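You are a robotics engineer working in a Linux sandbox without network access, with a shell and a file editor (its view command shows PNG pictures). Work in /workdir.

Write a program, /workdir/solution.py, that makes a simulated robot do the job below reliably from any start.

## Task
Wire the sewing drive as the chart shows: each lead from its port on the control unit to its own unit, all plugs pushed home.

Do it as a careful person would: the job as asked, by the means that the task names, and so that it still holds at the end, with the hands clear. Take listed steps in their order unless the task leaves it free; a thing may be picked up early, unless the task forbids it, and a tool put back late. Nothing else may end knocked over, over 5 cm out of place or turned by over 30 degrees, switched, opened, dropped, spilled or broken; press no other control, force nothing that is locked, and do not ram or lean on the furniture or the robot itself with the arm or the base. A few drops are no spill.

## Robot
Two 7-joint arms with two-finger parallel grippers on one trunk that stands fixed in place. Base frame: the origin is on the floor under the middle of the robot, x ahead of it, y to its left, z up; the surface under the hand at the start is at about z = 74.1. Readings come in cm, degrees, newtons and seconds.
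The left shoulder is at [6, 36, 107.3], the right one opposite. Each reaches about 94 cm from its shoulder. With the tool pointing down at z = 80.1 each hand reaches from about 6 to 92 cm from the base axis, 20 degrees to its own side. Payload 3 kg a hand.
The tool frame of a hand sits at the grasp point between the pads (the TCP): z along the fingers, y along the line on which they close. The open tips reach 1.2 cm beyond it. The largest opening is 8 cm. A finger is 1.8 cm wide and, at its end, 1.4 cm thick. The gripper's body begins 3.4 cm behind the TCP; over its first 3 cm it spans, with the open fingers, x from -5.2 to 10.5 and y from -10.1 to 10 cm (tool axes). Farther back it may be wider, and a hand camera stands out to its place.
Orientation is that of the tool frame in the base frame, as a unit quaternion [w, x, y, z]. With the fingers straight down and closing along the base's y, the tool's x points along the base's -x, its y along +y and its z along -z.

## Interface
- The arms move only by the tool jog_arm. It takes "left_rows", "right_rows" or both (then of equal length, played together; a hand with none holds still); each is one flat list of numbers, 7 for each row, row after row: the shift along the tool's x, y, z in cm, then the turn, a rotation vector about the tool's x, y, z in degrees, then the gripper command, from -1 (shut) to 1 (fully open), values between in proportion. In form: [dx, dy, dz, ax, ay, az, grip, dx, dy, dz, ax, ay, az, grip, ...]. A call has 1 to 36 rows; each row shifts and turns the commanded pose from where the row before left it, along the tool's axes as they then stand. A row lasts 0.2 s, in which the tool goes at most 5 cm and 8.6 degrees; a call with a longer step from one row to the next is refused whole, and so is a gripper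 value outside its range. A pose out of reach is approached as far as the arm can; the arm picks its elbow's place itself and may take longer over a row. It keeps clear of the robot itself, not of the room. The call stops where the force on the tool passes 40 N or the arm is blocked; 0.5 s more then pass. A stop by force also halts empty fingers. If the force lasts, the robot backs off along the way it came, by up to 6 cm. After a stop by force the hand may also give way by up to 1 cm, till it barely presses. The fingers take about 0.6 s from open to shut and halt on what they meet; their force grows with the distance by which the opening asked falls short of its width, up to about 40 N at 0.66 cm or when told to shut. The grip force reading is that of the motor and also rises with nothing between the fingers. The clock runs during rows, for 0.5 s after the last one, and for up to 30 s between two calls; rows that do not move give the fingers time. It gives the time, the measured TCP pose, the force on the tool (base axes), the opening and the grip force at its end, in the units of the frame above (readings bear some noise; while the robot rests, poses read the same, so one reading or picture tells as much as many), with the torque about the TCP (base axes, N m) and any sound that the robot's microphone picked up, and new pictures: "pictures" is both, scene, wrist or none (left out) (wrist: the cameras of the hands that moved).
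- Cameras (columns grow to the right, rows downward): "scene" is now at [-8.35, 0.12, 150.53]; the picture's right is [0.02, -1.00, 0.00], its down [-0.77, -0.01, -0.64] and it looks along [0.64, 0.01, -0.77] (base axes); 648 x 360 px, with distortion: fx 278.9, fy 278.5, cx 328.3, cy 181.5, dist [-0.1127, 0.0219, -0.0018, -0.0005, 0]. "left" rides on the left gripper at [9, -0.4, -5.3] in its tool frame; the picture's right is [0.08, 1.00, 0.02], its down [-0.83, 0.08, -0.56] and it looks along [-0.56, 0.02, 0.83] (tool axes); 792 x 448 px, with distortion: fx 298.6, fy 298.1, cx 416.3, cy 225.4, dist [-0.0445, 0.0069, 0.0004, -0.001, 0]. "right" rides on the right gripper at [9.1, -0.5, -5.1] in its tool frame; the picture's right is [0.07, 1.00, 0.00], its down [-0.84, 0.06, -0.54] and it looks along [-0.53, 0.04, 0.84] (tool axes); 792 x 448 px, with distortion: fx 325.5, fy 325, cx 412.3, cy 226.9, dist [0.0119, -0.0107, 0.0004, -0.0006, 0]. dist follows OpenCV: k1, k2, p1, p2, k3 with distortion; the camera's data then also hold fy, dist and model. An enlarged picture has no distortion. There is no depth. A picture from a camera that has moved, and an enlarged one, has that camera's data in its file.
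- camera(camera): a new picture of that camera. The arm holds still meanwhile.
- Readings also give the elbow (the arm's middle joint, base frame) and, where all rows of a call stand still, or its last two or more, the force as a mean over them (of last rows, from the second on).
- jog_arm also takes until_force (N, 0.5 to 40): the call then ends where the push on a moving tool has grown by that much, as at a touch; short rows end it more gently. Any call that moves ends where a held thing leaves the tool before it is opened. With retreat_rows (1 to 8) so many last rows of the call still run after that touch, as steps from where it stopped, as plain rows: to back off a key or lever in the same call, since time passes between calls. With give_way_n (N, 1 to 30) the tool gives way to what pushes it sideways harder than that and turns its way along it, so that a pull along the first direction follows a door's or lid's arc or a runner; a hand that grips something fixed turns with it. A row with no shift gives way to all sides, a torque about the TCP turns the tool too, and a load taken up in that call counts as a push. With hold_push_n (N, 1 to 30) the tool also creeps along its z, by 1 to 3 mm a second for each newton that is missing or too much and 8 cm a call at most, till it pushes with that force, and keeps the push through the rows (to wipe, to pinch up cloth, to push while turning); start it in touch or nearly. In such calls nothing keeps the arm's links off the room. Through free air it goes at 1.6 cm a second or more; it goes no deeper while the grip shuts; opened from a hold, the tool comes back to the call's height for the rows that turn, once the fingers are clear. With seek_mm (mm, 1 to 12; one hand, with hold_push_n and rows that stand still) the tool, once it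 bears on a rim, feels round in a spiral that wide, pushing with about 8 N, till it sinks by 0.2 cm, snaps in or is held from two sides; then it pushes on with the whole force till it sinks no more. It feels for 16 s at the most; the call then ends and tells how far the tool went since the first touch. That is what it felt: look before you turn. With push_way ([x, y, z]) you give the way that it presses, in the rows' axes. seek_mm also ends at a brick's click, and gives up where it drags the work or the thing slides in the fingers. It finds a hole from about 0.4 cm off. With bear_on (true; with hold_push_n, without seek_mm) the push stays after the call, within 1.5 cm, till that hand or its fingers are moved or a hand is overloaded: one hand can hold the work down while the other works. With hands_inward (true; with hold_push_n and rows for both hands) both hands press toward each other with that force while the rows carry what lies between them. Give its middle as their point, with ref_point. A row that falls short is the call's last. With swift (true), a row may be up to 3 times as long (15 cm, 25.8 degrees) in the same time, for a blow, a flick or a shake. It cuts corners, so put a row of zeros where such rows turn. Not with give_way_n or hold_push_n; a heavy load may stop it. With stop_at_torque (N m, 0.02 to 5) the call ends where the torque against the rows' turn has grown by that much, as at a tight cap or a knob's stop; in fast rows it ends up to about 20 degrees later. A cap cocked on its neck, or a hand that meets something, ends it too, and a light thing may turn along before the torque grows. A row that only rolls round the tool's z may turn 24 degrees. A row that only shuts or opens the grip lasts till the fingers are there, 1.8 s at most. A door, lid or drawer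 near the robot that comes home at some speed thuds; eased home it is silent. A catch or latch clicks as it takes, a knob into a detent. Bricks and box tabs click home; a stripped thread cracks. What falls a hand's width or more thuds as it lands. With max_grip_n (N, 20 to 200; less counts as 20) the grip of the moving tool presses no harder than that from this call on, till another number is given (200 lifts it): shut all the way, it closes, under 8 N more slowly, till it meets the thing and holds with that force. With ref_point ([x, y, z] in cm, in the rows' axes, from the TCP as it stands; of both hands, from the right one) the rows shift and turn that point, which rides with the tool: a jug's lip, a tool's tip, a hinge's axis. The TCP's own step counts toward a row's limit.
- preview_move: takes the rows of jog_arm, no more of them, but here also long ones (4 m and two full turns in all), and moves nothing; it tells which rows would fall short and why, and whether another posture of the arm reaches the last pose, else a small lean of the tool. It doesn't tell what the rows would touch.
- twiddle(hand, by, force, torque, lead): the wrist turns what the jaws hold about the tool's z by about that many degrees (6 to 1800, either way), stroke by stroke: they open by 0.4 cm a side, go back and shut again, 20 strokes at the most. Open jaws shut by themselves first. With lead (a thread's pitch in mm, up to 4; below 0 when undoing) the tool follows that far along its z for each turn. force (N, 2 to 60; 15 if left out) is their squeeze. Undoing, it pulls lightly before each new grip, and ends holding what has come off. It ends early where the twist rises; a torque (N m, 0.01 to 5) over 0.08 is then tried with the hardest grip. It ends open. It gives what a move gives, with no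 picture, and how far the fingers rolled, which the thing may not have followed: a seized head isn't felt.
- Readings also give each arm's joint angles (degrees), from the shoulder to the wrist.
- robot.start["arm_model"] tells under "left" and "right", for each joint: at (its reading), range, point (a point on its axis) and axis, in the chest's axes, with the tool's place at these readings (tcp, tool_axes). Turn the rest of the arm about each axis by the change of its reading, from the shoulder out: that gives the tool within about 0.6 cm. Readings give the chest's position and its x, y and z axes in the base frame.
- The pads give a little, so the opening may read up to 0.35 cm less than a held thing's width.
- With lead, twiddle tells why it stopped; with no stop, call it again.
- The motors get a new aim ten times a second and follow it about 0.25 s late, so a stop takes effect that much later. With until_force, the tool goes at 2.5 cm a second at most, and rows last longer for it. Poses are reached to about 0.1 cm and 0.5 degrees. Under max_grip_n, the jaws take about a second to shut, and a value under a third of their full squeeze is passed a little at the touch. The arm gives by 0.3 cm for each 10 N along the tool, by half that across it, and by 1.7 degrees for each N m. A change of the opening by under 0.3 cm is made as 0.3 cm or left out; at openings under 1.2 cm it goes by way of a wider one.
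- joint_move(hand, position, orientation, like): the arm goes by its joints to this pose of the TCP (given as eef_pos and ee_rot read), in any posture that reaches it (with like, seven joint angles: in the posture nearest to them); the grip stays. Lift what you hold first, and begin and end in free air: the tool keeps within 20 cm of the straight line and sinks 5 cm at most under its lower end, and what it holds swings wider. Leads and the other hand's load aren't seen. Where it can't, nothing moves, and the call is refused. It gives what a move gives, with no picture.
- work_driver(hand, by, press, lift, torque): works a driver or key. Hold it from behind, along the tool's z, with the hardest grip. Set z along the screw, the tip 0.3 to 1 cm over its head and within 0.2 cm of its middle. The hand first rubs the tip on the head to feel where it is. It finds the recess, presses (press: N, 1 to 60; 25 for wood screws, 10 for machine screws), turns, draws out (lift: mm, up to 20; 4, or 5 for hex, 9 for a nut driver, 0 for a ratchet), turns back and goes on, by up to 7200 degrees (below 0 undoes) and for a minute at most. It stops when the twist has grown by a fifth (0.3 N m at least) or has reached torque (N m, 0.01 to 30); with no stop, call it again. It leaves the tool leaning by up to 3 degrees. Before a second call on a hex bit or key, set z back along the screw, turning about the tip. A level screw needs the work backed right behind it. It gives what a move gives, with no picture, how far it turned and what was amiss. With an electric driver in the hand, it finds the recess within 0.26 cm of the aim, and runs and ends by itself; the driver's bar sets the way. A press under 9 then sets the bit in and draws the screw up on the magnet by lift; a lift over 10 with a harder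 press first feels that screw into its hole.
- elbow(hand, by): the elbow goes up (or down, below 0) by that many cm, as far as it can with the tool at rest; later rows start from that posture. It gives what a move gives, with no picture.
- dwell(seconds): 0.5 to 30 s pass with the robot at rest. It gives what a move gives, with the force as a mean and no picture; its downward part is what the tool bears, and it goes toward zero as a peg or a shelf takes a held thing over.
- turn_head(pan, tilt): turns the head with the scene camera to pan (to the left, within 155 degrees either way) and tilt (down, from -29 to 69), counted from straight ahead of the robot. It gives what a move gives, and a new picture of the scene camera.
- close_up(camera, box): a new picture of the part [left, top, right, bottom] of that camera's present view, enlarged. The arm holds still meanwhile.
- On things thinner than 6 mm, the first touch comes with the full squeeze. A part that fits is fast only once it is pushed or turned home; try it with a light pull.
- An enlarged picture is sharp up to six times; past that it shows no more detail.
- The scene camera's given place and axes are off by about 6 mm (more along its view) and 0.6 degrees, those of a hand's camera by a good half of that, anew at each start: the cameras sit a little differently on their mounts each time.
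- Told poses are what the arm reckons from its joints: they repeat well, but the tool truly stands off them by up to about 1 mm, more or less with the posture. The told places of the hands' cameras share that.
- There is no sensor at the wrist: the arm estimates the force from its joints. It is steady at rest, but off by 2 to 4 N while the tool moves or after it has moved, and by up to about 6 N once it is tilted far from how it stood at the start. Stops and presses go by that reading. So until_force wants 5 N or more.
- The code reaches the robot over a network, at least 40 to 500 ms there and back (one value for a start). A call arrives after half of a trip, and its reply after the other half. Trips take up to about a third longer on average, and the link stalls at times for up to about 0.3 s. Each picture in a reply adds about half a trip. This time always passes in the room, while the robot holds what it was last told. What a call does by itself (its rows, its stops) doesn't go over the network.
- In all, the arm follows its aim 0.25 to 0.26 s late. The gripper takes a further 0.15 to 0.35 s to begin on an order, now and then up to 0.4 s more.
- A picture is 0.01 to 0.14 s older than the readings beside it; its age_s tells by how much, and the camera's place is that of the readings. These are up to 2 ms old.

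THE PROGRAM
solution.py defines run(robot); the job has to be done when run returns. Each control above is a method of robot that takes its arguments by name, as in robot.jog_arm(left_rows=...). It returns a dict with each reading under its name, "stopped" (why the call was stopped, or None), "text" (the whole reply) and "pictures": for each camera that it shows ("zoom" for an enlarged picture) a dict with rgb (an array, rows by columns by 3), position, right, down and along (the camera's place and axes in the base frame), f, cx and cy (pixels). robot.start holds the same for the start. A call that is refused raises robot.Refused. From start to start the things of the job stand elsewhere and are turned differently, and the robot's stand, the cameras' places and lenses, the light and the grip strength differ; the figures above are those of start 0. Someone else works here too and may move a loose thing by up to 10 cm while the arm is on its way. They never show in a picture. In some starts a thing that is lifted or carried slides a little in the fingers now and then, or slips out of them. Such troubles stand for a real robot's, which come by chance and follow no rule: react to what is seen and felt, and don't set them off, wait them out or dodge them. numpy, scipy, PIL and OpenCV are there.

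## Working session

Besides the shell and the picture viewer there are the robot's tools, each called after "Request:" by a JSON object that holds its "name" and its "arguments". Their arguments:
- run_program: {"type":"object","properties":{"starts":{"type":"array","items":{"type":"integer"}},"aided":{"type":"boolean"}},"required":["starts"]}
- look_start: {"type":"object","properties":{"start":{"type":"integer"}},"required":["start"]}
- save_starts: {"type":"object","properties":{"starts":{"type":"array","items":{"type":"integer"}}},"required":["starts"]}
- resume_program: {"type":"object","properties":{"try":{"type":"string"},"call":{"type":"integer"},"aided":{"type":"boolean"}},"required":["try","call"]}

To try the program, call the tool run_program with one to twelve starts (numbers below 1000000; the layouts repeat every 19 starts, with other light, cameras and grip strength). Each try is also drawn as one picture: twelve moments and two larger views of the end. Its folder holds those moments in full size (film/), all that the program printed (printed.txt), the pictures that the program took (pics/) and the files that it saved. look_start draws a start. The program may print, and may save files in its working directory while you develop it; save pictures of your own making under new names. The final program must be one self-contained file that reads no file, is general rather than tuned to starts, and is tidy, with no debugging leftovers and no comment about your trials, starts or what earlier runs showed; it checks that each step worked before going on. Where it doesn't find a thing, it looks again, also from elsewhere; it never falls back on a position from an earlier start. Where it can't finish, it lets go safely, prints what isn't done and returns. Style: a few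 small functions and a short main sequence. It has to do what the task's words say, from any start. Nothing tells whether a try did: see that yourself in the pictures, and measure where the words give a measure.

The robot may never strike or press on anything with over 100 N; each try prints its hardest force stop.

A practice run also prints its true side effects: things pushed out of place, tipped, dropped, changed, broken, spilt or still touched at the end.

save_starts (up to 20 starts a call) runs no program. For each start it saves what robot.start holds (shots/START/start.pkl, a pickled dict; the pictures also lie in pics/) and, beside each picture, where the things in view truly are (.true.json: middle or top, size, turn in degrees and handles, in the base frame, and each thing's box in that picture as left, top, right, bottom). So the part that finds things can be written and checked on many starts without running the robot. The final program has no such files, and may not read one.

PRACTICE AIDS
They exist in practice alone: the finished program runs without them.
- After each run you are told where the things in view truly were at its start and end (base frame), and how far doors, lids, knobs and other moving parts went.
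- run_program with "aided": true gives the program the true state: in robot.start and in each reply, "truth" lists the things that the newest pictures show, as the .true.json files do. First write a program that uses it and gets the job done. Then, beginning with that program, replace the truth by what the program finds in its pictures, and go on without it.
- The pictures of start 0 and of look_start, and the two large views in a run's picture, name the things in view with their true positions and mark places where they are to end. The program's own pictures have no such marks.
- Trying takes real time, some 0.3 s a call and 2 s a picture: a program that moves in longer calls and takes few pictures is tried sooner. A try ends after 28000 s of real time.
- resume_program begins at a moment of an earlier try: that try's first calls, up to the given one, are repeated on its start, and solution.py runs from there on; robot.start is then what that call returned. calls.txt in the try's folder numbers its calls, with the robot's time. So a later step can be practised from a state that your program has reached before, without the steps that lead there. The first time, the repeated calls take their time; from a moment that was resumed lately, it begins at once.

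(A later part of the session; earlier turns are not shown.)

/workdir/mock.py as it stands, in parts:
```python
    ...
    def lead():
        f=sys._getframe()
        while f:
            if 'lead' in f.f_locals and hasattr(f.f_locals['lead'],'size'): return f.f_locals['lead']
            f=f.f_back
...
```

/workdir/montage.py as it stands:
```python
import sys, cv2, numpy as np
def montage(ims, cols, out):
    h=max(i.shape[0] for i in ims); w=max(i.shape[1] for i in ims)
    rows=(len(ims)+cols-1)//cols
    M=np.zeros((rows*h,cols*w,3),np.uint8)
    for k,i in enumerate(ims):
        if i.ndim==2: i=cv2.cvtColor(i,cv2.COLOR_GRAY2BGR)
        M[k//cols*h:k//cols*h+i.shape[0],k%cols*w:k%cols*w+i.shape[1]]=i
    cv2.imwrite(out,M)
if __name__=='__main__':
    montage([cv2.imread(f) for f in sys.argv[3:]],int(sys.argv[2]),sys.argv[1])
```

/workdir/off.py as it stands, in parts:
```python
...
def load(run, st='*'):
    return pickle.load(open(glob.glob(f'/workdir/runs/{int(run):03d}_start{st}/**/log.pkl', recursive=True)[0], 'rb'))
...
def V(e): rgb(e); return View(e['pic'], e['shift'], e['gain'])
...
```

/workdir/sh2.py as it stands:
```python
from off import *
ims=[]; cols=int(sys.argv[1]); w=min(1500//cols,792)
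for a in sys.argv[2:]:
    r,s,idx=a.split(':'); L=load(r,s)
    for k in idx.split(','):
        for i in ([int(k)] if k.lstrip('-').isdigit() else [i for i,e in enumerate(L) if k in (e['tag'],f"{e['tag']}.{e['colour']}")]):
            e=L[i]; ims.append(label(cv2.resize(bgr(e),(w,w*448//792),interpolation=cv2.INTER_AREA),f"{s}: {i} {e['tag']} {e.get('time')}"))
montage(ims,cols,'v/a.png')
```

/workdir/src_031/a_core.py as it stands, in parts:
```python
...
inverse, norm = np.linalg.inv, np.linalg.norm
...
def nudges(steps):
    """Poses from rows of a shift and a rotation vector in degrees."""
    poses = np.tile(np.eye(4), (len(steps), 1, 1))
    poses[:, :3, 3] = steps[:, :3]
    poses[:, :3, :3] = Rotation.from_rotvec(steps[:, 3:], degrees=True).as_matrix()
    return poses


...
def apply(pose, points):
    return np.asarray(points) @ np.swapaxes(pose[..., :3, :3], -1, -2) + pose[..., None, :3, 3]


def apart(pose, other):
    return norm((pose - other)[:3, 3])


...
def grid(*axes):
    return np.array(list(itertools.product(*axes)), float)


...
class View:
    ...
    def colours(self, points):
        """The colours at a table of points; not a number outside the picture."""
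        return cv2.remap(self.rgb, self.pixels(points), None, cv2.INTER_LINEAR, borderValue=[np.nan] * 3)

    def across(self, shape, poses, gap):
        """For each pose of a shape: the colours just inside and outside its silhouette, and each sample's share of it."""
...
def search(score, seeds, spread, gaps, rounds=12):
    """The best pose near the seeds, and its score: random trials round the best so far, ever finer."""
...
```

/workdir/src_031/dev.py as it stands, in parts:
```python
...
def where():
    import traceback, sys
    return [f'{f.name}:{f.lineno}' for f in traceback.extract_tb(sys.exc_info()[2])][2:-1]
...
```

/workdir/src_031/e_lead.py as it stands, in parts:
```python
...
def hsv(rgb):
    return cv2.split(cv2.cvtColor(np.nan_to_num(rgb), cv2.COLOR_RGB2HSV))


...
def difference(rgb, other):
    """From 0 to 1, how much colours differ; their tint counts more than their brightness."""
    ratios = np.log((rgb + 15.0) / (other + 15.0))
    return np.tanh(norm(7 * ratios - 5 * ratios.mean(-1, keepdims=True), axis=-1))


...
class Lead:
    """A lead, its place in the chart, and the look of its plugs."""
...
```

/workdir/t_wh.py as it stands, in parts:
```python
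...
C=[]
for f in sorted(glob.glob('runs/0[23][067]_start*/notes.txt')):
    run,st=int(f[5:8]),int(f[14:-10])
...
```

Request:
{"name": "run_program", "arguments": {"starts": [56,44,45,47,54,27,32,52,43,57,36,50], "aided": true}}

```text
start 56: the program ran to its end; ended at 1463 s after 668 calls; force stops 0; side effects: none; picture: runs/031_start56/film.png
truly, at the start (base frame, cm): red lead middle [52.4, -21.0, 73.8]; red plug middle [49.0, -10.1, 74.2], turned -5.0 degrees; red plug middle [55.1, -8.7, 74.2], turned 14.0 degrees; green lead middle [46.1, 19.9, 73.8]; green plug middle [38.7, 10.1, 74.2], turned -26.0 degrees; green plug middle [43.1, 8.0, 74.2], turned -26.0 degrees; yellow lead middle [37.0, 40.9, 73.9]; yellow plug middle [37.3, 28.7, 74.2], turned 12.0 degrees; yellow plug middle [41.9, 29.8, 74.2], turned 14.0 degrees; blue lead middle [44.2, 41.4, 74.1]; blue plug middle [50.2, 34.6, 74.2], turned 72.0 degrees; blue plug middle [53.9, 32.4, 74.2], turned 22.0 degrees; white lead middle [42.1, -22.1, 73.8]; white plug middle [40.5, -11.4, 74.2], turned -15.0 degrees; white plug middle [46.0, -9.6, 74.2], turned -8.0 degrees; wiring chart middle [86.2, 43.8, 86.3], turned -92.0 degrees
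truly, at the end (base frame, cm): red lead middle [58.0, 26.4, 81.5]; red plug middle [58.4, 37.3, 79.5], turned 86.0 degrees; red plug middle [53.5, 16.2, 80.0], turned 48.0 degrees; green lead middle [63.6, 17.3, 83.5]; green plug middle [59.2, 26.3, 78.8], turned -87.0 degrees; green plug middle [53.8, 12.3, 79.8], turned -87.0 degrees; yellow lead middle [62.3, 5.2, 80.1]; yellow plug middle [54.1, 8.4, 79.8], turned -86.0 degrees; yellow plug middle [63.6, 9.1, 80.8], turned -87.0 degrees; blue lead middle [62.2, -0.4, 80.7]; blue plug middle [54.3, 4.5, 79.8], turned 94.0 degrees; blue plug middle [61.6, -9.6, 77.8], turned 95.0 degrees; white lead middle [61.0, -10.5, 81.5]; white plug middle [54.7, 0.6, 80.0], turned 102.0 degrees; white plug middle [62.4, -21.1, 78.5], turned 21.0 degrees

start 44: the program ran to its end; ended at 1905 s after 924 calls; force stops 3, the hardest at 74 N; side effects: none; picture: runs/031_start44/film.png
truly, at the start (base frame, cm): red lead middle [50.2, -51.0, 74.0]; red plug middle [46.9, -38.6, 74.4], turned 0.0 degrees; red plug middle [51.7, -40.0, 74.4], turned 25.0 degrees; green lead middle [37.2, -9.7, 74.0]; green plug middle [37.1, -19.7, 74.4], turned 32.0 degrees; green plug middle [41.4, -22.7, 74.4], turned 25.0 degrees; yellow lead middle [36.9, 21.9, 74.0]; yellow plug middle [35.5, 10.0, 74.4], turned -2.0 degrees; yellow plug middle [41.0, 10.0, 74.4], turned 17.0 degrees; blue lead middle [44.1, 18.5, 74.2]; blue plug middle [49.5, 4.5, 74.4], turned 12.0 degrees; blue plug middle [52.4, 14.6, 74.4], turned 19.0 degrees; white lead middle [44.1, -41.0, 74.0]; white plug middle [37.7, -32.9, 74.4], turned 63.0 degrees; white plug middle [45.6, -30.8, 74.4], turned 69.0 degrees; wiring chart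 middle [81.6, 10.1, 86.1], turned -78.0 degrees
truly, at the end (base frame, cm): red lead middle [59.0, 3.5, 82.7]; red plug middle [59.0, 14.8, 80.0], turned 82.0 degrees; red plug middle [53.2, -5.5, 80.5], turned 32.0 degrees; green lead middle [61.2, -6.5, 84.0]; green plug middle [53.2, -9.6, 80.3], turned -90.0 degrees; green plug middle [59.1, 3.8, 79.3], turned -90.0 degrees; yellow lead middle [60.9, -10.3, 80.9]; yellow plug middle [62.5, -13.6, 81.4], turned -89.0 degrees; yellow plug middle [53.2, -13.8, 80.4], turned -89.0 degrees; blue lead middle [63.5, -23.2, 83.1]; blue plug middle [53.3, -17.9, 80.3], turned -90.0 degrees; blue plug middle [59.5, -32.2, 78.2], turned -89.0 degrees; white lead middle [62.5, -31.7, 82.9]; white plug middle [59.4, -43.7, 78.9], turned -12.0 degrees; white plug middle [53.4, -22.1, 80.6], turned 155.0 degrees
Setback: stopped in row 9 (left hand): the held thing left the tool; the commanded pose is now the measured one.
Setback: stopped in row 6 (right hand): the force on the tool passed its limit at 74 N (the readings are from after the stop); the commanded pose is now the measured one.
Setback: stopped in row 6 (right hand): the force on the tool passed its limit at 46 N (the readings are from after the stop); the commanded pose is now the measured one.
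Setback: stopped in row 6 (right hand): the force on the tool passed its limit at 58 N (the readings are from after the stop); the commanded pose is now the measured one.
Setback: the fingers missed the hanging white plug.

start 45: the program ran to its end; ended at 1155 s after 720 calls; force stops 0; side effects: none; picture: runs/031_start45/film.png
truly, at the start (base frame, cm): red lead middle [43.0, -40.7, 75.3]; red plug middle [49.7, -30.2, 75.6], turned -56.0 degrees; red plug middle [51.5, -34.4, 75.6], turned -35.0 degrees; green lead middle [42.5, -4.2, 75.2]; green plug middle [44.5, -5.6, 75.6], turned 12.0 degrees; green plug middle [48.3, -15.1, 75.6], turned -5.0 degrees; yellow lead middle [44.3, 22.5, 75.3]; yellow plug middle [39.9, 10.1, 75.6], turned -12.0 degrees; yellow plug middle [44.8, 11.9, 75.6], turned -19.0 degrees; blue lead middle [48.2, 18.1, 75.2]; blue plug middle [42.4, 7.9, 75.6], turned -3.0 degrees; blue plug middle [51.7, 5.3, 75.6], turned 10.0 degrees; white lead middle [43.1, -32.0, 75.2]; white plug middle [42.0, -20.6, 75.6], turned -12.0 degrees; white plug middle [43.9, -20.5, 75.6], turned 12.0 degrees; wiring chart middle [84.6, 19.9, 87.4], turned -96.0 degrees
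truly, at the end (base frame, cm): red lead middle [63.1, 5.0, 83.2]; red plug middle [64.1, 16.3, 80.5], turned 78.0 degrees; red plug middle [56.0, -4.6, 80.9], turned 44.0 degrees; green lead middle [61.0, -4.3, 79.6]; green plug middle [55.8, -8.2, 80.7], turned -93.0 degrees; green plug middle [63.3, 5.3, 79.8], turned -94.0 degrees; yellow lead middle [63.5, -9.6, 81.7]; yellow plug middle [65.6, -12.5, 81.7], turned -93.0 degrees; yellow plug middle [55.6, -11.8, 80.7], turned -94.0 degrees; blue lead middle [65.2, -21.3, 83.9]; blue plug middle [55.4, -15.4, 80.7], turned -94.0 degrees; blue plug middle [61.1, -30.6, 78.9], turned -93.0 degrees; white lead middle [63.6, -29.4, 85.6]; white plug middle [60.7, -42.1, 79.5], turned 57.0 degrees; white plug middle [55.1, -19.0, 80.9], turned 103.0 degrees; wiring chart middle [84.6, 19.9, 87.4], turned -96.0 degrees

start 47: the program ran to its end; ended at 1153 s after 696 calls; force stops 0; side effects: none; picture: runs/031_start47/film.png
truly, at the start (base frame, cm): red lead middle [57.9, -44.2, 74.4]; red plug middle [64.6, -32.4, 74.7], turned -46.0 degrees; red plug middle [68.2, -40.3, 74.7], turned -59.0 degrees; green lead middle [58.1, -9.9, 74.4]; green plug middle [53.2, -20.5, 74.7], turned -21.0 degrees; green plug middle [57.7, -22.2, 74.7], turned -21.0 degrees; yellow lead middle [60.6, 17.0, 74.5]; yellow plug middle [54.8, 4.9, 74.7], turned -18.0 degrees; yellow plug middle [59.2, 7.3, 74.8], turned -39.0 degrees; blue lead middle [65.3, 10.5, 74.4]; blue plug middle [62.0, -1.1, 74.7], turned -5.0 degrees; blue plug middle [66.8, -1.5, 74.7], turned -5.0 degrees; white lead middle [47.9, -49.5, 74.5]; white plug middle [53.3, -39.9, 74.7], turned -10.0 degrees; white plug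 middle [50.8, -38.1, 74.7], turned -20.0 degrees; wiring chart middle [101.4, 4.0, 87.6], turned -103.0 degrees
truly, at the end (base frame, cm): red lead middle [76.6, -4.1, 84.1]; red plug middle [78.5, 9.1, 79.6], turned 93.0 degrees; red plug middle [69.4, -11.2, 80.1], turned 20.0 degrees; green lead middle [75.7, -10.8, 80.5]; green plug middle [69.0, -14.8, 80.0], turned -96.0 degrees; green plug middle [77.2, -1.8, 79.0], turned -97.0 degrees; yellow lead middle [78.7, -14.4, 82.4]; yellow plug middle [68.7, -18.5, 80.0], turned -96.0 degrees; yellow plug middle [78.5, -19.7, 80.9], turned -96.0 degrees; blue lead middle [71.0, -27.5, 82.0]; blue plug middle [73.1, -37.6, 78.1], turned -96.0 degrees; blue plug middle [68.3, -22.1, 80.0], turned -96.0 degrees; white lead middle [75.9, -36.9, 83.0]; white plug middle [72.2, -49.1, 78.7], turned 92.0 degrees; white plug middle [67.8, -25.7, 80.1], turned 54.0 degrees

start 54: the program ran to its end; ended at 1286 s after 725 calls; force stops 0; side effects: none; picture: runs/031_start54/film.png
truly, at the start (base frame, cm): red lead middle [51.6, -40.1, 74.3]; red plug middle [47.8, -28.3, 74.6], turned 27.0 degrees; red plug middle [52.3, -29.0, 74.6], turned 16.0 degrees; green lead middle [41.2, 3.3, 74.3]; green plug middle [42.5, -5.4, 74.6], turned 18.0 degrees; green plug middle [45.4, -7.2, 74.6], turned 4.0 degrees; yellow lead middle [35.1, 26.1, 74.3]; yellow plug middle [35.2, 15.8, 74.6], turned 20.0 degrees; yellow plug middle [39.4, 13.6, 74.6], turned 17.0 degrees; blue lead middle [51.0, 21.0, 74.3]; blue plug middle [44.2, 14.4, 74.6], turned 2.0 degrees; blue plug middle [49.9, 6.6, 74.6], turned -12.0 degrees; white lead middle [47.2, -35.7, 74.5]; white plug middle [40.4,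 -27.0, 74.6], turned 22.0 degrees; white plug middle [45.2, -23.0, 74.6], turned 14.0 degrees; wiring chart middle [86.5, 22.3, 87.2], turned -80.0 degrees
truly, at the end (base frame, cm): red lead middle [61.8, 8.3, 82.8]; red plug middle [53.2, -1.5, 80.1], turned 91.0 degrees; red plug middle [57.5, 20.2, 79.6], turned 106.0 degrees; green lead middle [59.8, -0.5, 80.5]; green plug middle [53.5, -5.2, 79.9], turned -83.0 degrees; green plug middle [58.6, 9.3, 78.9], turned -84.0 degrees; yellow lead middle [61.7, -5.2, 80.9]; yellow plug middle [63.8, -7.8, 80.8], turned -84.0 degrees; yellow plug middle [53.9, -8.8, 79.9], turned -83.0 degrees; blue lead middle [61.7, -16.8, 80.4]; blue plug middle [62.4, -26.5, 78.0], turned -83.0 degrees; blue plug middle [54.3, -12.5, 79.9], turned -84.0 degrees; white lead middle [59.4, -26.9, 80.1]; white plug middle [54.7, -16.0, 80.0], turned 88.0 degrees; white plug middle [63.8, -37.8, 78.6], turned 51.0 degrees

start 27: the simulator could not run this start; take another

start 32: the program ran to its end; ended at 1153 s after 706 calls; force stops 0; side effects: none; picture: runs/031_start32/film.png
truly, at the start (base frame, cm): red lead middle [48.2, -31.2, 74.8]; red plug middle [52.2, -25.0, 75.2], turned -55.0 degrees; red plug middle [52.4, -17.7, 75.2], turned -15.0 degrees; green lead middle [40.9, -2.0, 74.8]; green plug middle [38.8, -13.7, 75.2], turned -1.0 degrees; green plug middle [43.1, -14.2, 75.2], turned 2.0 degrees; yellow lead middle [48.9, 34.8, 74.9]; yellow plug middle [40.6, 24.8, 75.2], turned -10.0 degrees; yellow plug middle [54.6, 22.0, 75.2], turned 4.0 degrees; blue lead middle [48.9, 26.8, 74.8]; blue plug middle [43.8, 15.8, 75.2], turned -14.0 degrees; blue plug middle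 [48.4, 14.7, 75.2], turned -14.0 degrees; white lead middle [46.4, -32.7, 74.9]; white plug middle [38.1, -25.9, 75.1], turned 19.0 degrees; white plug middle [45.4, -18.7, 75.2], turned 7.0 degrees; wiring chart middle [87.5, 25.9, 87.8], turned -89.0 degrees
truly, at the end (base frame, cm): red lead middle [67.7, 15.0, 84.5]; red plug middle [57.8, 6.6, 80.8], turned 77.0 degrees; red plug middle [65.2, 27.1, 80.3], turned 95.0 degrees; green lead middle [67.9, 6.8, 84.7]; green plug middle [64.6, 16.1, 79.6], turned -93.0 degrees; green plug middle [57.6, 2.8, 80.6], turned -94.0 degrees; yellow lead middle [65.6, 2.6, 81.1]; yellow plug middle [67.1, -1.5, 81.6], turned -92.0 degrees; yellow plug middle [57.4, -1.0, 80.6], turned -93.0 degrees; blue lead middle [63.4, -11.1, 81.1]; blue plug middle [63.0, -19.8, 78.7], turned -92.0 degrees; blue plug middle [57.2, -4.8, 80.6], turned -93.0 degrees; white lead middle [60.3, -19.5, 82.0]; white plug middle [57.0, -8.6, 80.8], turned 67.0 degrees; white plug middle [62.5, -31.3, 79.3], turned 41.0 degrees; wiring chart middle [87.5, 25.9, 87.8], turned -89.0 degrees

start 52: the program ran to its end; ended at 2187 s after 1086 calls; force stops 2, the hardest at 46 N; side effects: none; picture: runs/031_start52/film.png
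truly, at the start (base frame, cm): red lead middle [37.9, -46.3, 74.7]; red plug middle [47.8, -36.6, 75.1], turned -59.0 degrees; red plug middle [47.3, -43.5, 75.1], turned -65.0 degrees; green lead middle [40.9, -8.8, 74.7]; green plug middle [39.0, -21.6, 75.1], turned -6.0 degrees; green plug middle [43.8, -19.5, 75.1], turned -10.0 degrees; yellow lead middle [39.8, 17.1, 74.7]; yellow plug middle [37.4, 6.6, 75.1], turned 8.0 degrees; yellow plug middle [39.7, 4.1, 75.1], turned -2.0 degrees; blue lead middle [55.0, 19.9, 74.8]; blue plug middle [45.8, 10.5, 75.1], turned -31.0 degrees; blue plug middle [54.7, 7.6, 75.2], turned -22.0 degrees; white lead middle [28.1, -46.5, 74.6]; white plug middle [33.5, -35.1, 75.1], turned -31.0 degrees; white plug middle [35.9, -38.5, 75.1], turned -31.0 degrees; wiring chart middle [83.0, 11.5, 87.6], turned -100.0 degrees
truly, at the end (base frame, cm): red plug middle [59.2, 10.8, 80.3], turned 76.0 degrees; red plug middle [50.8, -9.3, 80.8], turned 39.0 degrees; green lead middle [57.6, -8.9, 81.2]; green plug middle [50.4, -13.2, 80.7], turned -96.0 degrees; green plug middle [58.1, -0.2, 79.7], turned -96.0 degrees; yellow lead middle [59.6, -12.8, 83.7]; yellow plug middle [50.0, -17.0, 80.6], turned -95.0 degrees; yellow plug middle [59.6, -17.9, 81.6], turned -95.0 degrees; blue lead middle [59.0, -27.7, 82.6]; blue plug middle [49.7, -20.8, 80.7], turned -96.0 degrees; blue plug middle [54.6, -36.0, 78.6], turned -96.0 degrees; white lead middle [41.1, -38.4, 76.3]; white plug middle [45.8, -26.4, 80.8], turned 161.0 degrees; white plug middle [32.5, -43.1, 75.1], turned 40.0 degrees
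Setback: the white plug does not go in.
Setback: the hanging white plug is not to be seen.
Setback: the hanging white plug is not to be seen.
Setback: the hanging white plug is not to be seen.
Setback: the hanging white plug is not to be seen.
Setback: the hanging white plug is not to be seen.
Setback: the hanging white plug is not to be seen.
Setback: no white plug is seen within reach of the fingers.
Setback: stopped in row 28 (right hand): the force on the tool passed its limit at 46 N (the readings are from after the stop); the commanded pose is now the measured one.
Setback: no white plug is seen within reach of the fingers.
Setback: the fingers met something on their way down.
Setback: the left hand did not get there.
Setback: the fingers met something on their way down.
Setback: stopped in row 12 (left hand): the force on the tool passed its limit at 40 N (the readings are from after the stop); the commanded pose is now the measured one.
Setback: the left hand did not get there.
time up

start 43: the simulator could not run this start; take another

start 57: the simulator could not run this start; take another

start 36: the program ran to its end; ended at 1178 s after 685 calls; force stops 0; side effects: none; picture: runs/031_start36/film.png
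truly, at the start (base frame, cm): red lead middle [49.7, -29.1, 74.8]; red plug middle [43.3, -19.9, 75.3], turned 22.0 degrees; red plug middle [48.5, -16.2, 75.3], turned -4.0 degrees; green lead middle [41.3, -1.0, 74.8]; green plug middle [36.5, -12.6, 75.3], turned -23.0 degrees; green plug middle [40.7, -12.8, 75.3], turned 0.0 degrees; yellow lead middle [35.2, 31.5, 74.8]; yellow plug middle [33.9, 16.7, 75.3], turned 7.0 degrees; yellow plug middle [42.4, 23.7, 75.3], turned 4.0 degrees; blue lead middle [42.1, 33.2, 75.1]; blue plug middle [44.2, 21.1, 75.3], turned -10.0 degrees; blue plug middle [51.8, 25.2, 75.3], turned 41.0 degrees; white lead middle [30.8, -31.5, 74.1]; white plug middle [34.6, -21.8, 75.2], turned -53.0 degrees; white plug middle [38.5, -21.1, 75.2], turned -33.0 degrees; wiring chart middle [82.0, 36.0, 86.8], turned -84.0 degrees
truly, at the end (base frame, cm): red lead middle [61.8, 18.1, 84.6]; red plug middle [52.4, 9.4, 81.3], turned 113.0 degrees; red plug middle [58.8, 29.5, 80.8], turned 94.0 degrees; green lead middle [62.2, 9.4, 85.0]; green plug middle [58.6, 18.5, 80.1], turned -91.0 degrees; green plug middle [52.2, 5.3, 81.2], turned -91.0 degrees; yellow lead middle [60.9, -4.0, 84.1]; yellow plug middle [52.2, 1.1, 81.2], turned -91.0 degrees; yellow plug middle [61.5, 1.0, 82.2], turned -91.0 degrees; blue lead middle [58.7, -8.7, 81.1]; blue plug middle [58.0, -17.5, 79.1], turned -91.0 degrees; blue plug middle [52.1, -3.1, 81.2], turned -91.0 degrees; white lead middle [57.6, -16.9, 82.7]; white plug middle [52.1, -7.2, 81.4], turned 117.0 degrees; white plug middle [57.6, -29.0, 79.8], turned 98.0 degrees; wiring chart middle [82.0, 36.0, 86.8], turned -84.0 degrees

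start 50: the program ran to its end; ended at 1148 s after 732 calls; force stops 0; side effects: none; picture: runs/031_start50/film.png
truly, at the start (base frame, cm): red lead middle [59.4, -37.9, 74.3]; red plug middle [55.3, -26.4, 74.8], turned 8.0 degrees; red plug middle [62.4, -25.6, 74.8], turned -10.0 degrees; green lead middle [52.2, 8.1, 74.3]; green plug middle [49.2, 1.5, 74.8], turned -33.0 degrees; green plug middle [53.2, -1.1, 74.8], turned -33.0 degrees; yellow lead middle [50.5, 31.0, 74.3]; yellow plug middle [49.8, 19.2, 74.8], turned 14.0 degrees; yellow plug middle [55.4, 19.0, 74.8], turned 15.0 degrees; blue lead middle [69.2, 33.0, 74.3]; blue plug middle [62.9, 22.8, 74.8], turned -29.0 degrees; blue plug middle [64.6, 21.6, 74.8], turned -24.0 degrees; white lead middle [55.5, -25.1, 74.4]; white plug middle [52.4, -16.6, 74.8], turned 52.0 degrees; white plug middle [49.8, -13.6, 74.8], turned 6.0 degrees
truly, at the end (base frame, cm): red lead middle [71.8, 14.4, 83.1]; red plug middle [72.0, 26.3, 80.3], turned 81.0 degrees; red plug middle [64.6, 6.4, 80.9], turned 22.0 degrees; green lead middle [73.9, 7.7, 83.5]; green plug middle [71.3, 15.3, 79.6], turned -94.0 degrees; green plug middle [64.4, 2.4, 80.7], turned -94.0 degrees; yellow lead middle [72.0, 1.6, 80.8]; yellow plug middle [73.4, -2.3, 81.7], turned -94.0 degrees; yellow plug middle [64.1, -1.8, 80.7], turned -93.0 degrees; blue lead middle [71.5, -11.6, 80.6]; blue plug middle [69.1, -20.7, 78.5], turned -93.0 degrees; blue plug middle [63.9, -5.9, 80.7], turned -93.0 degrees; white lead middle [69.4, -19.8, 81.6]; white plug middle [63.7, -10.0, 80.9], turned 179.0 degrees; white plug middle [68.2, -32.1, 79.3], turned 32.0 degrees
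```

```bash
cd /workdir; cat > nt.sh <<'E'
# nt.sh RUN START FROM TO
awk -v a=$3 -v b=$4 '$1>=a && $1<=b' runs/$1_start$2/notes.txt | grep -v "swing\|STOP" | sed 's/the force on the tool passed its limit//; s/(the readings are from after the stop)//; s/; the commanded pose is now the measured one//; s/out of reach, approached as far as the arm can//; s/stopped in row 3 ([a-z]* hand)://; s/, or is held from two sides//; s/  */ /g' | cut -c1-${5:-170}
E
t=$(grep -m1 "LEAD white" runs/031_start52/notes.txt | awk '{print $1}'); sh nt.sh 031 52 $t 1330 | head -70; echo; grep -B3 -A1 "SETBACK stopped" runs/031_start44/notes.txt | grep -v STOP | sed 's/the force on the tool passed its limit//; s/(the readings are from after the stop)//; s/; the commanded pose is now the measured one//' | cut -c1-200
```

```text
 990.3 survey white [([35.7, -38.6, 75.0], 0.77), ([33.4, -35.2, 75.0], 0.72)] False
 990.3 LEAD white
 990.3 choice [ 35.74 -38.63 74.96] 0.77 cost 0.25 2.5 0.6 #178 true [-0.15 -0.01 -0.28] tilt 89/90 yaw 0
 990.3 choice [ 33.41 -35.23 74.95] 0.72 cost 0.03 2.5 -0.0 #178 true [-0.12 0.08 -0.16] tilt 91/90 yaw -1
1006.0 choice [ 33.67 -35.1 74.95] 0.72 cost 0.01 2.5 0.0 #180 true [-0.2 -0.02 0.09] tilt 88/90 yaw -2
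1006.0 choice [ 36.03 -38.46 74.97] 0.71 cost 0.0 2.5 0.0 #180 true [-0.09 -0.17 0.02] tilt 88/90 yaw 1
1015.2 down 0.13 2.523565797529062 [-0. -0. -1.]
1017.0 picked 1.26
1065.8 far 0.39 [-0.2 -0.7 0.1] [ 20. -15. -26.] #183 true [ 0.46 -0.09 0.35] tilt 30/2 yaw -25
1068.3 near [0.43 0.44 0.43 0.43] [ 75. -25. -6.] #184 true [ 0.24 -0.38 0.17] tilt 25/2 yaw -80
1068.3 joints [-5, -24, 0, 119, 0, 84, -117] [78, 40, -21, 105, -12, -1, 3]
1078.4 before #188 true [ 0.24 -0.38 0.17] tilt 25/2 yaw -80 -25 1 25
1078.4 joints [74, 56, -16, 93, 7, -16, -13]
1087.9 joints [12, -15, 22, 157, 24, 31, -62] [-74, 14, 98, 164, -34, 8, -8]
1087.9 held 0.41 1.27 [ 0.12 -0.04 0.06] [-0. -2. -6.] #190 true [0.38 0.07 0.03] tilt 8/30 yaw -7
1096.1 joints [16, 20, 13, 152, -28, 10, -20] [-79, 15, 100, 166, -37, 2, -8]
1139.8 far 0.75 [ 0. -0.3 -0.9] [ 22. 7. -14.] #193 true [ 0.04 -0.19 0.01] tilt 15/16 yaw 28
1142.8 near [0.68 0.68 0.68 0.69] [110. -14. -7.] #194 true [-0.17 -0.04 0.02] tilt 16/16 yaw -59
1142.8 joints [86, 42, -24, 105, -10, -1, 4] [-105, 76, 133, 131, -48, 110, -67]
1152.3 before #198 true [-0.17 -0.04 0.02] tilt 16/16 yaw -59 -11 12 19
1152.3 joints [90, 62, -28, 91, 11, -17, -10]
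1161.4 joints [-65, 19, 87, 159, -32, 13, -25] [-74, 63, 102, 156, -71, 60, 18]
1161.4 held 0.37 1.27 [ 0.14 0.02 -0.19] [-0. 0. 9.] #200 true [ 0.04 -0.09 0.01] tilt 23/20 yaw 58
1166.2 held 0.43 1.26 [ 0.38 -0.06 0.06] [-0. -3. -6.] #201 true [0.1 0.08 0.02] tilt 15/40 yaw -7
1178.9 joints [-28, 16, 10, 156, -10, -20, -3] [14, 36, 44, 111, -36, 26, 3]
1178.9 socket 0.99 [0.05 0.02 0.1 ] -0.0
1178.9 held 0.43 1.26 [ 0.52 -0.09 0.09] [-0. -3. -6.] #205 true [-0.04 0.08 0.09] tilt 7/20 yaw -7
1184.0 aim #206 true [-0.07 0.13 0. ] tilt 0/26 yaw -7
1202.5 push 0 [ 0.5 -0.28 0.66] [1.1, 3.5, 8.1] None None
1204.4 held 0.42 1.26 [ 0.56 -0.03 0.08] [-0. -2. -6.] #207 true [-0.07 0.07 0.02] tilt 0/27 yaw -7
1207.8 aim #208 true [-0.13 0.01 0.05] tilt 8/35 yaw -7
1226.4 push 8 [-0.2 -0.54 0.45] [0.1, -1.7, 10.8] None None
1228.3 held 0.49 1.26 [ 0.53 -0.06 0.01] [-0. -2. -6.] #209 true [-0.06 0.04 0.08] tilt 8/37 yaw -7
1231.8 aim #210 true [-0.08 0.09 0.12] tilt 4/24 yaw -7
1250.3 push -4 [ 0.57 -0.24 0.63] [-2.4, 4.1, 9.3] None None
1252.2 held 0.45 1.26 [ 0.51 -0.08 0.04] [-0. -2. -6.] #211 true [-0.04 0.06 0.08] tilt 4/26 yaw -7
1255.9 aim #212 true [-0.08 0.1 0.1 ] tilt 14/44 yaw -6
1274.7 push 14 [-0.64 -0.27 -0.1 ] [-3.3, 4.1, 5.8] None None
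1276.7 held 0.45 1.26 [ 0.44 -0.07 0.09] [-0. -2. -6.] #213 true [0.01 0.09 0.08] tilt 15/48 yaw -6
1280.3 aim #214 true [0.04 0.14 0.08] tilt 7/25 yaw -7
1298.9 push -7 [ 0.44 -0.35 0.65] [-2.0, 5.5, 8.7] None None
1300.9 SETBACK the white plug does not go in [] 
1300.9 joints [15, 36, 44, 111, -36, 26, 3] [-30, 22, 9, 153, -16, -24, 0]
1313.0 joints [-70, 22, 89, 162, -32, 8, -28] [-13, 25, 38, 151, -62, 17, 19]

 210.9    joints [-61, 12, 87, 162, -15, 7, -30] [13, -13, 22, 157, 23, 29, -56]
 210.9 held 0.51 1.91 [-0.09 -0.03  0.09] [-0.  2.  2.] #30 true [ 0.06  0.04 -0.14] tilt 15/18 yaw 1
 215.3 SETBACK stopped in row 9 (left hand): the held thing left the tool ['plug_in:944', 'approach:911', 'move:196'] 
 215.3    joints [0, 23, 44, 131, -22, 16, -9] [-14, -5, 20, 154, 4, 24, 1]
--
1420.6 socket 0.97 [-0.77 -0.11  0.03] 0.0
1420.6 held 0.34 1.46 [-0.09 -0.07 -0.8 ] [  2.   2. -45.] #221 true [0.16 0.08 0.46] tilt 45/19 yaw 27
1425.9 SETBACK stopped in row 6 (right hand):  at 74 N  ['plug_in:949', 'push_home:929', 'move:255', 'move:196'] 
1425.9    joints [32, 30, 22, 112, -11, 21, -10] [-12, 26, 4, 122, -8, 41, -2]
--
1438.9 socket 0.95 [-0.73 -0.09 -0.  ] 0.0
1438.9 held 0.36 1.46 [-0.01 -0.03 -0.88] [  3.   3. -45.] #227 true [0.09 0.05 0.58] tilt 45/19 yaw 25
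1444.3 SETBACK stopped in row 6 (right hand):  at 46 N  ['plug_in:949', 'push_home:929', 'move:255', 'move:196'] 
1444.3    joints [32, 30, 22, 112, -11, 21, -10] [-10, 26, 3, 122, -8, 40, -2]
--
1457.4 socket 0.94 [-0.74 -0.1  -0.01] 0.0
1457.4 held 0.37 1.46 [-0.03 -0.05 -0.84] [  3.   3. -45.] #233 true [0.15 0.1  0.47] tilt 45/19 yaw 25
1462.7 SETBACK stopped in row 6 (right hand):  at 58 N  ['plug_in:949', 'push_home:929', 'move:255', 'move:196'] 
1462.7    joints [32, 30, 22, 112, -11, 21, -10] [-11, 26, 4, 122, -8, 40, -2]
```

```bash
cd /workdir && sh nt.sh 031 44 1200 1420 | grep "far\|near\|before\|LEAD\|picked" | cut -c1-130; sh nt.sh 031 52 1313 2200 | grep -v "joints\|choice" | cut -c1-135 | head -34; python sh2.py 3 31:52:182,183,184,188,189,190 31:44:197,198,199
```

```text
1223.6 LEAD white
1249.5 picked 1.38
1298.8 far 0.55 [3.3 2. 1. ] [ 9. -1. 19.] #199 true [-0.03 -0.04 -0.08] tilt 19/19 yaw 87
1302.0 near [0.51 0.51 0.51 0.51] [50. 12. 15.] #200 true [-0.06 -0.01 -0.01] tilt 19/19 yaw 45
1312.4 before #204 true [-0.06 -0.01 -0.01] tilt 19/19 yaw 45 19 -4 -11
1380.2 far 0.34 [-0.3 0.1 3.4] [142. -57. 30.] #209 true [ 0.05 0.46 -1.9 ] tilt 62/40 yaw 79
1383.4 near [0.28 0.32 0.28 0.32] [165. -39. 55.] #210 true [0.28 0.51 0.04] tilt 63/40 yaw 56
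1393.4 before #214 true [0.2 0.57 0.02] tilt 63/40 yaw 57 -63 -17 63
1361.2 far 0.27 [-1. -1.5 4.9] [ 70. -41. -25.] #218 true [-0.58 1.22 -3.82] tilt 47/32 yaw 80
1364.1 near [0.25 0.24 0.22 0.24] [ 81. -64. -13.] #219 true [ 0.22 2.59 -3.74] tilt 65/32 yaw 69
1364.1 SETBACK the hanging white plug is not to be seen ['take_hanging_plug:862', 'present_plug:844'] 
1407.6 far 0.32 [-2.3 -1.9 4.8] [103. 29. 4.] #222 true [ 0.37 -4.47 -1.54] tilt 29/32 yaw 47
1410.8 near [0.31 0.3 0.28 0.31] [-68. -29. 1.] #223 true [ 0.33 4.47 -1.52] tilt 29/32 yaw 38
1452.3 far 0.29 [-1.3 -1.4 5.4] [ 82. -31. -13.] #228 true [-0.23 0.31 -4.5 ] tilt 33/32 yaw 67
1455.0 near [0.24 0.25 0.25 0.26] [-114. 62. 22.] #229 true [-0.16 -2.71 -3.94] tilt 64/32 yaw 83
1455.0 SETBACK the hanging white plug is not to be seen ['take_hanging_plug:862', 'present_plug:844'] 
1498.6 far 0.29 [-0.5 -1.8 3.5] [ -7. -3. -13.] #232 true [ 0.61 1.06 -2.48] tilt 13/32 yaw -24
1501.5 near [0.27 0.28 0.27 0.27] [ 56. -14. -5.] #233 true [ 1.12 -0.01 -2.39] tilt 15/32 yaw -87
1501.5 SETBACK the hanging white plug is not to be seen ['take_hanging_plug:862', 'present_plug:844'] 
1556.3 survey white [([46.0, -3.9, 75.0], 0.81), ([46.4, 24.5, 74.9], 0.75)] False
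1556.3 LEAD white
1576.6 down 0.05 2.523565797529062 [ 0. -0. -1.]
1578.8 picked 1.24
1622.2 far 0.41 [0.5 1.9 3.3] [ 33. -19. -61.] #245 true [-0.45 0.35 -1.91] tilt 63/32 yaw -53
1625.0 near [0.36 0.35 0.34 0.35] [ 59. -53. -40.] #246 true [-0.07 0.55 -0.03] tilt 62/32 yaw -78
1634.8 before #250 true [-0.92 0.04 -0.19] tilt 62/33 yaw -73 -62 -27 62
1644.8 held 0.42 1.26 [ 0.23 -0.03 -1.13] [ -1. -1. -42.] #252 true [0.41 0.05 0.01] tilt 1/29 yaw -58
1696.1 far 0.27 [5.3 0.1 5.5] [127. -48. 38.] #255 true [ 1.04 -0.63 -6.82] tilt 58/39 yaw -52
1699.1 near [0.21 0.2 0.2 0.21] [-124. 64. 24.] #256 true [-0.63 -1.34 -6.22] tilt 66/39 yaw 19
1699.1 SETBACK the hanging white plug is not to be seen ['take_hanging_plug:862', 'present_plug:844'] 
1743.7 far 0.24 [ 4.3 -0. 5.8] [ 41. -52. -22.] #259 true [ 3.03 0.58 -7.36] tilt 55/39 yaw 33
1746.6 near [0.2 0.21 0.22 0.2 ] [136. -57. 25.] #260 true [-0.96 0.2 -7.29] tilt 61/39 yaw -62
1746.6 SETBACK the hanging white plug is not to be seen ['take_hanging_plug:862', 'present_plug:844'] 
1790.7 far 0.25 [ 4.9 -0.6 5.3] [ 17. -8. -64.] #263 true [-0.48 -0.42 -7.25] tilt 64/38 yaw 58
1793.5 near [0.22 0.21 0.21 0.2 ] [ 24. -21. -62.] #264 true [-0.61 -0.37 -7.17] tilt 64/38 yaw 51
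1793.5 SETBACK the hanging white plug is not to be seen ['take_hanging_plug:862', 'present_plug:844'] 
1843.1 survey white [([32.4, -43.3, 75.0], 0.76), ([62.9, -35.3, 74.9], 0.5)] False
1843.1 LEAD white
1861.6 SETBACK no white plug is seen within reach of the fingers ['pick_up:734', 'aim_at_plug:726'] 
1887.1 survey white [([32.4, -43.3, 75.0], 0.75), ([60.6, -42.2, 74.9], 0.47)] False
1887.1 LEAD white
1915.4 SETBACK stopped in row 28 (right hand): at 46 N ['pick_up:736', 'move:255', 'move:196'] 
```

View /workdir/v/a.png

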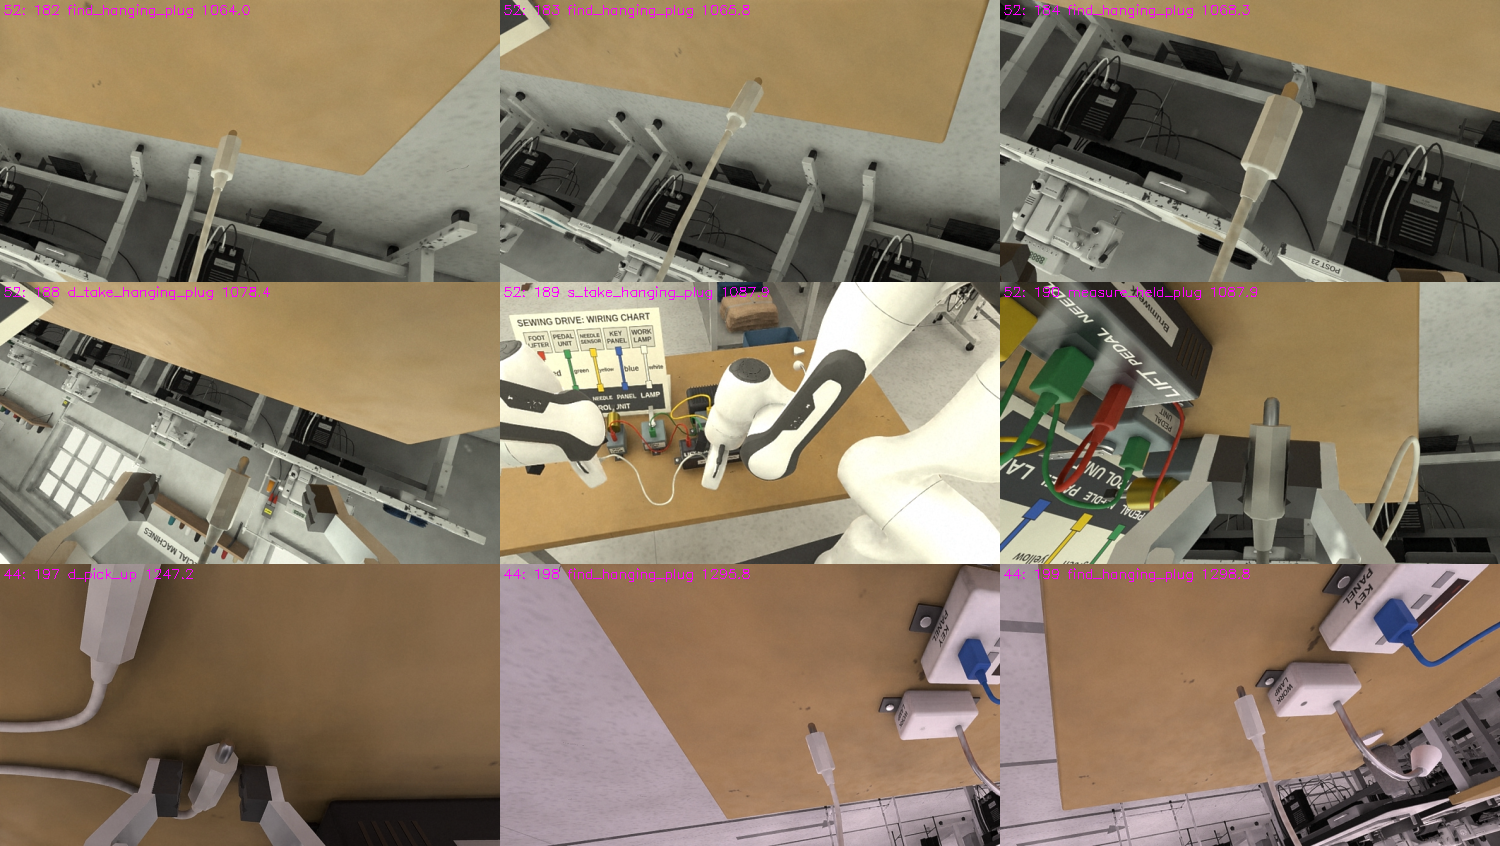

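```bash
cd /workdir && sed -i 's/0\[23\]\[067\]_start/0[23][0167]_start/; s/n>=5/n>=6/; /^for run,st,i,k,E,t,s in C/,$d' t_wh.py && python t_wh.py && cat > t_wh5.py <<'E'
import os; os.environ['OPENBLAS_NUM_THREADS']='1'
from off import *
cv2.setNumThreads(1)
C=pickle.load(open('white.pkl','rb')); C=[c for c in C if c[-1]<.45][::1]+[c for c in C if c[-1]>=.45][::8]
seen={}; C=[c for c in C if seen.setdefault(c[:2],[]).append(1) or len(seen[c[:2]])<=(4 if c[0]==31 else 2)]
VS=[[V(e) for e in c[4]] for c in C]
span=np.arange(-5,5.1,.9); G=nudges(grid(span,span,span,[0],[0],[0]))
def make(lead,views,floor,out,tint,top):
    def lk(rgb):
        h,s,v=hsv(rgb); return ((top-s)*10).clip(0,1)*(v/60-.8).clip(0,1)
    def score(poses,gap):
        total=1
        for view in views:
            inside,outside,share=view.across(lead.shape,poses,gap); core=view.colours(apply(poses,lead.core))
            paint=(floor+(1-floor)*lk(inside))*(1-out*lk(outside))
            same=1-tint[1]*difference(inside,core.mean(1,keepdims=True))
            filled=(floor+(1-floor)*lk(core).mean(1))*lk(core).max(1)*(10*hsv(core)[1].mean(1)).clip(tint[0],1)
            total=total*np.nan_to_num(filled*np.nansum(share*difference(inside,outside)*np.where(lead.painted,paint*same,.7),1)).clip(.02)
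        return total**(1/len(views))
    return score
for v in eval(sys.argv[1]):
    R=[]
    for c,views in zip(C,VS):
        run,st,i,k,E,t,s=c; lead=Lead('white',4,k)
        p,sc=search(make(lead,views[:2],*v),E[1]['place']@G,(0.5,0.5,0.5,14,14,25),(.35,.08),16)
        if 'place' in E[2] and apart(E[2]['place'],p)<3.5: p,sc=search(make(lead,views,*v),p,(0.3,0.3,0.3,10,10,15),(.25,.06),16)
        R.append((sc,norm(p[:3,3]-t['centre']),abs(np.degrees(np.arccos(min(p[2,2],1)))-t['tilt']),st))
    R=np.array(R); ok=R[:,1]<.7; good=ok&(R[:,2]<6)
    print(v,'found',ok.sum(),'good',good.sum(),'of',len(ok),'scores',np.sort(R[good,0])[[0,1,good.sum()//2]].round(2),'bad',[(int(r[3]),round(float(r[0]),2),round(float(r[1]),1),int(r[2])) for r in R[~good]],flush=True)
E
python t_wh5.py "[(0,.5,(.45,0),.32),(.6,.3,(.45,0),.32),(.6,0,(.3,0.5),.32)]" > /tmp/a.txt & python t_wh5.py "[(.6,.3,(.3,0.5),.32),(.9,.3,(.3,.5),.32),(0,.3,(.3,.3),.42)]"; wait; cat /tmp/a.txt
```

```text
98
(0.6, 0.3, (0.3, 0.5), 0.32) found 36 good 35 of 36 scores [0.32 0.33 0.49] bad [(1, 0.36, 0.5, 30)]
(0.9, 0.3, (0.3, 0.5), 0.32) found 34 good 32 of 36 scores [0.34 0.35 0.51] bad [(1, 0.37, 0.4, 33), (12, 0.31, 7.4, 30), (12, 0.24, 1.7, 27), (52, 0.37, 0.5, 24)]
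(0, 0.3, (0.3, 0.3), 0.42) found 35 good 34 of 36 scores [0.38 0.39 0.49] bad [(1, 0.36, 0.4, 31), (12, 0.25, 2.7, 38)]
(0, 0.5, (0.45, 0), 0.32) found 32 good 30 of 36 scores [0.36 0.37 0.58] bad [(1, 0.37, 0.4, 33), (12, 0.31, 0.3, 15), (44, 0.26, 2.1, 21), (52, 0.23, 2.3, 19), (52, 0.26, 2.0, 31), (52, 0.24, 2.0, 12)]
(0.6, 0.3, (0.45, 0), 0.32) found 35 good 35 of 36 scores [0.41 0.41 0.59] bad [(1, 0.41, 1.1, 44)]
(0.6, 0, (0.3, 0.5), 0.32) found 36 good 35 of 36 scores [0.39 0.41 0.53] bad [(1, 0.39, 0.4, 32)]
```

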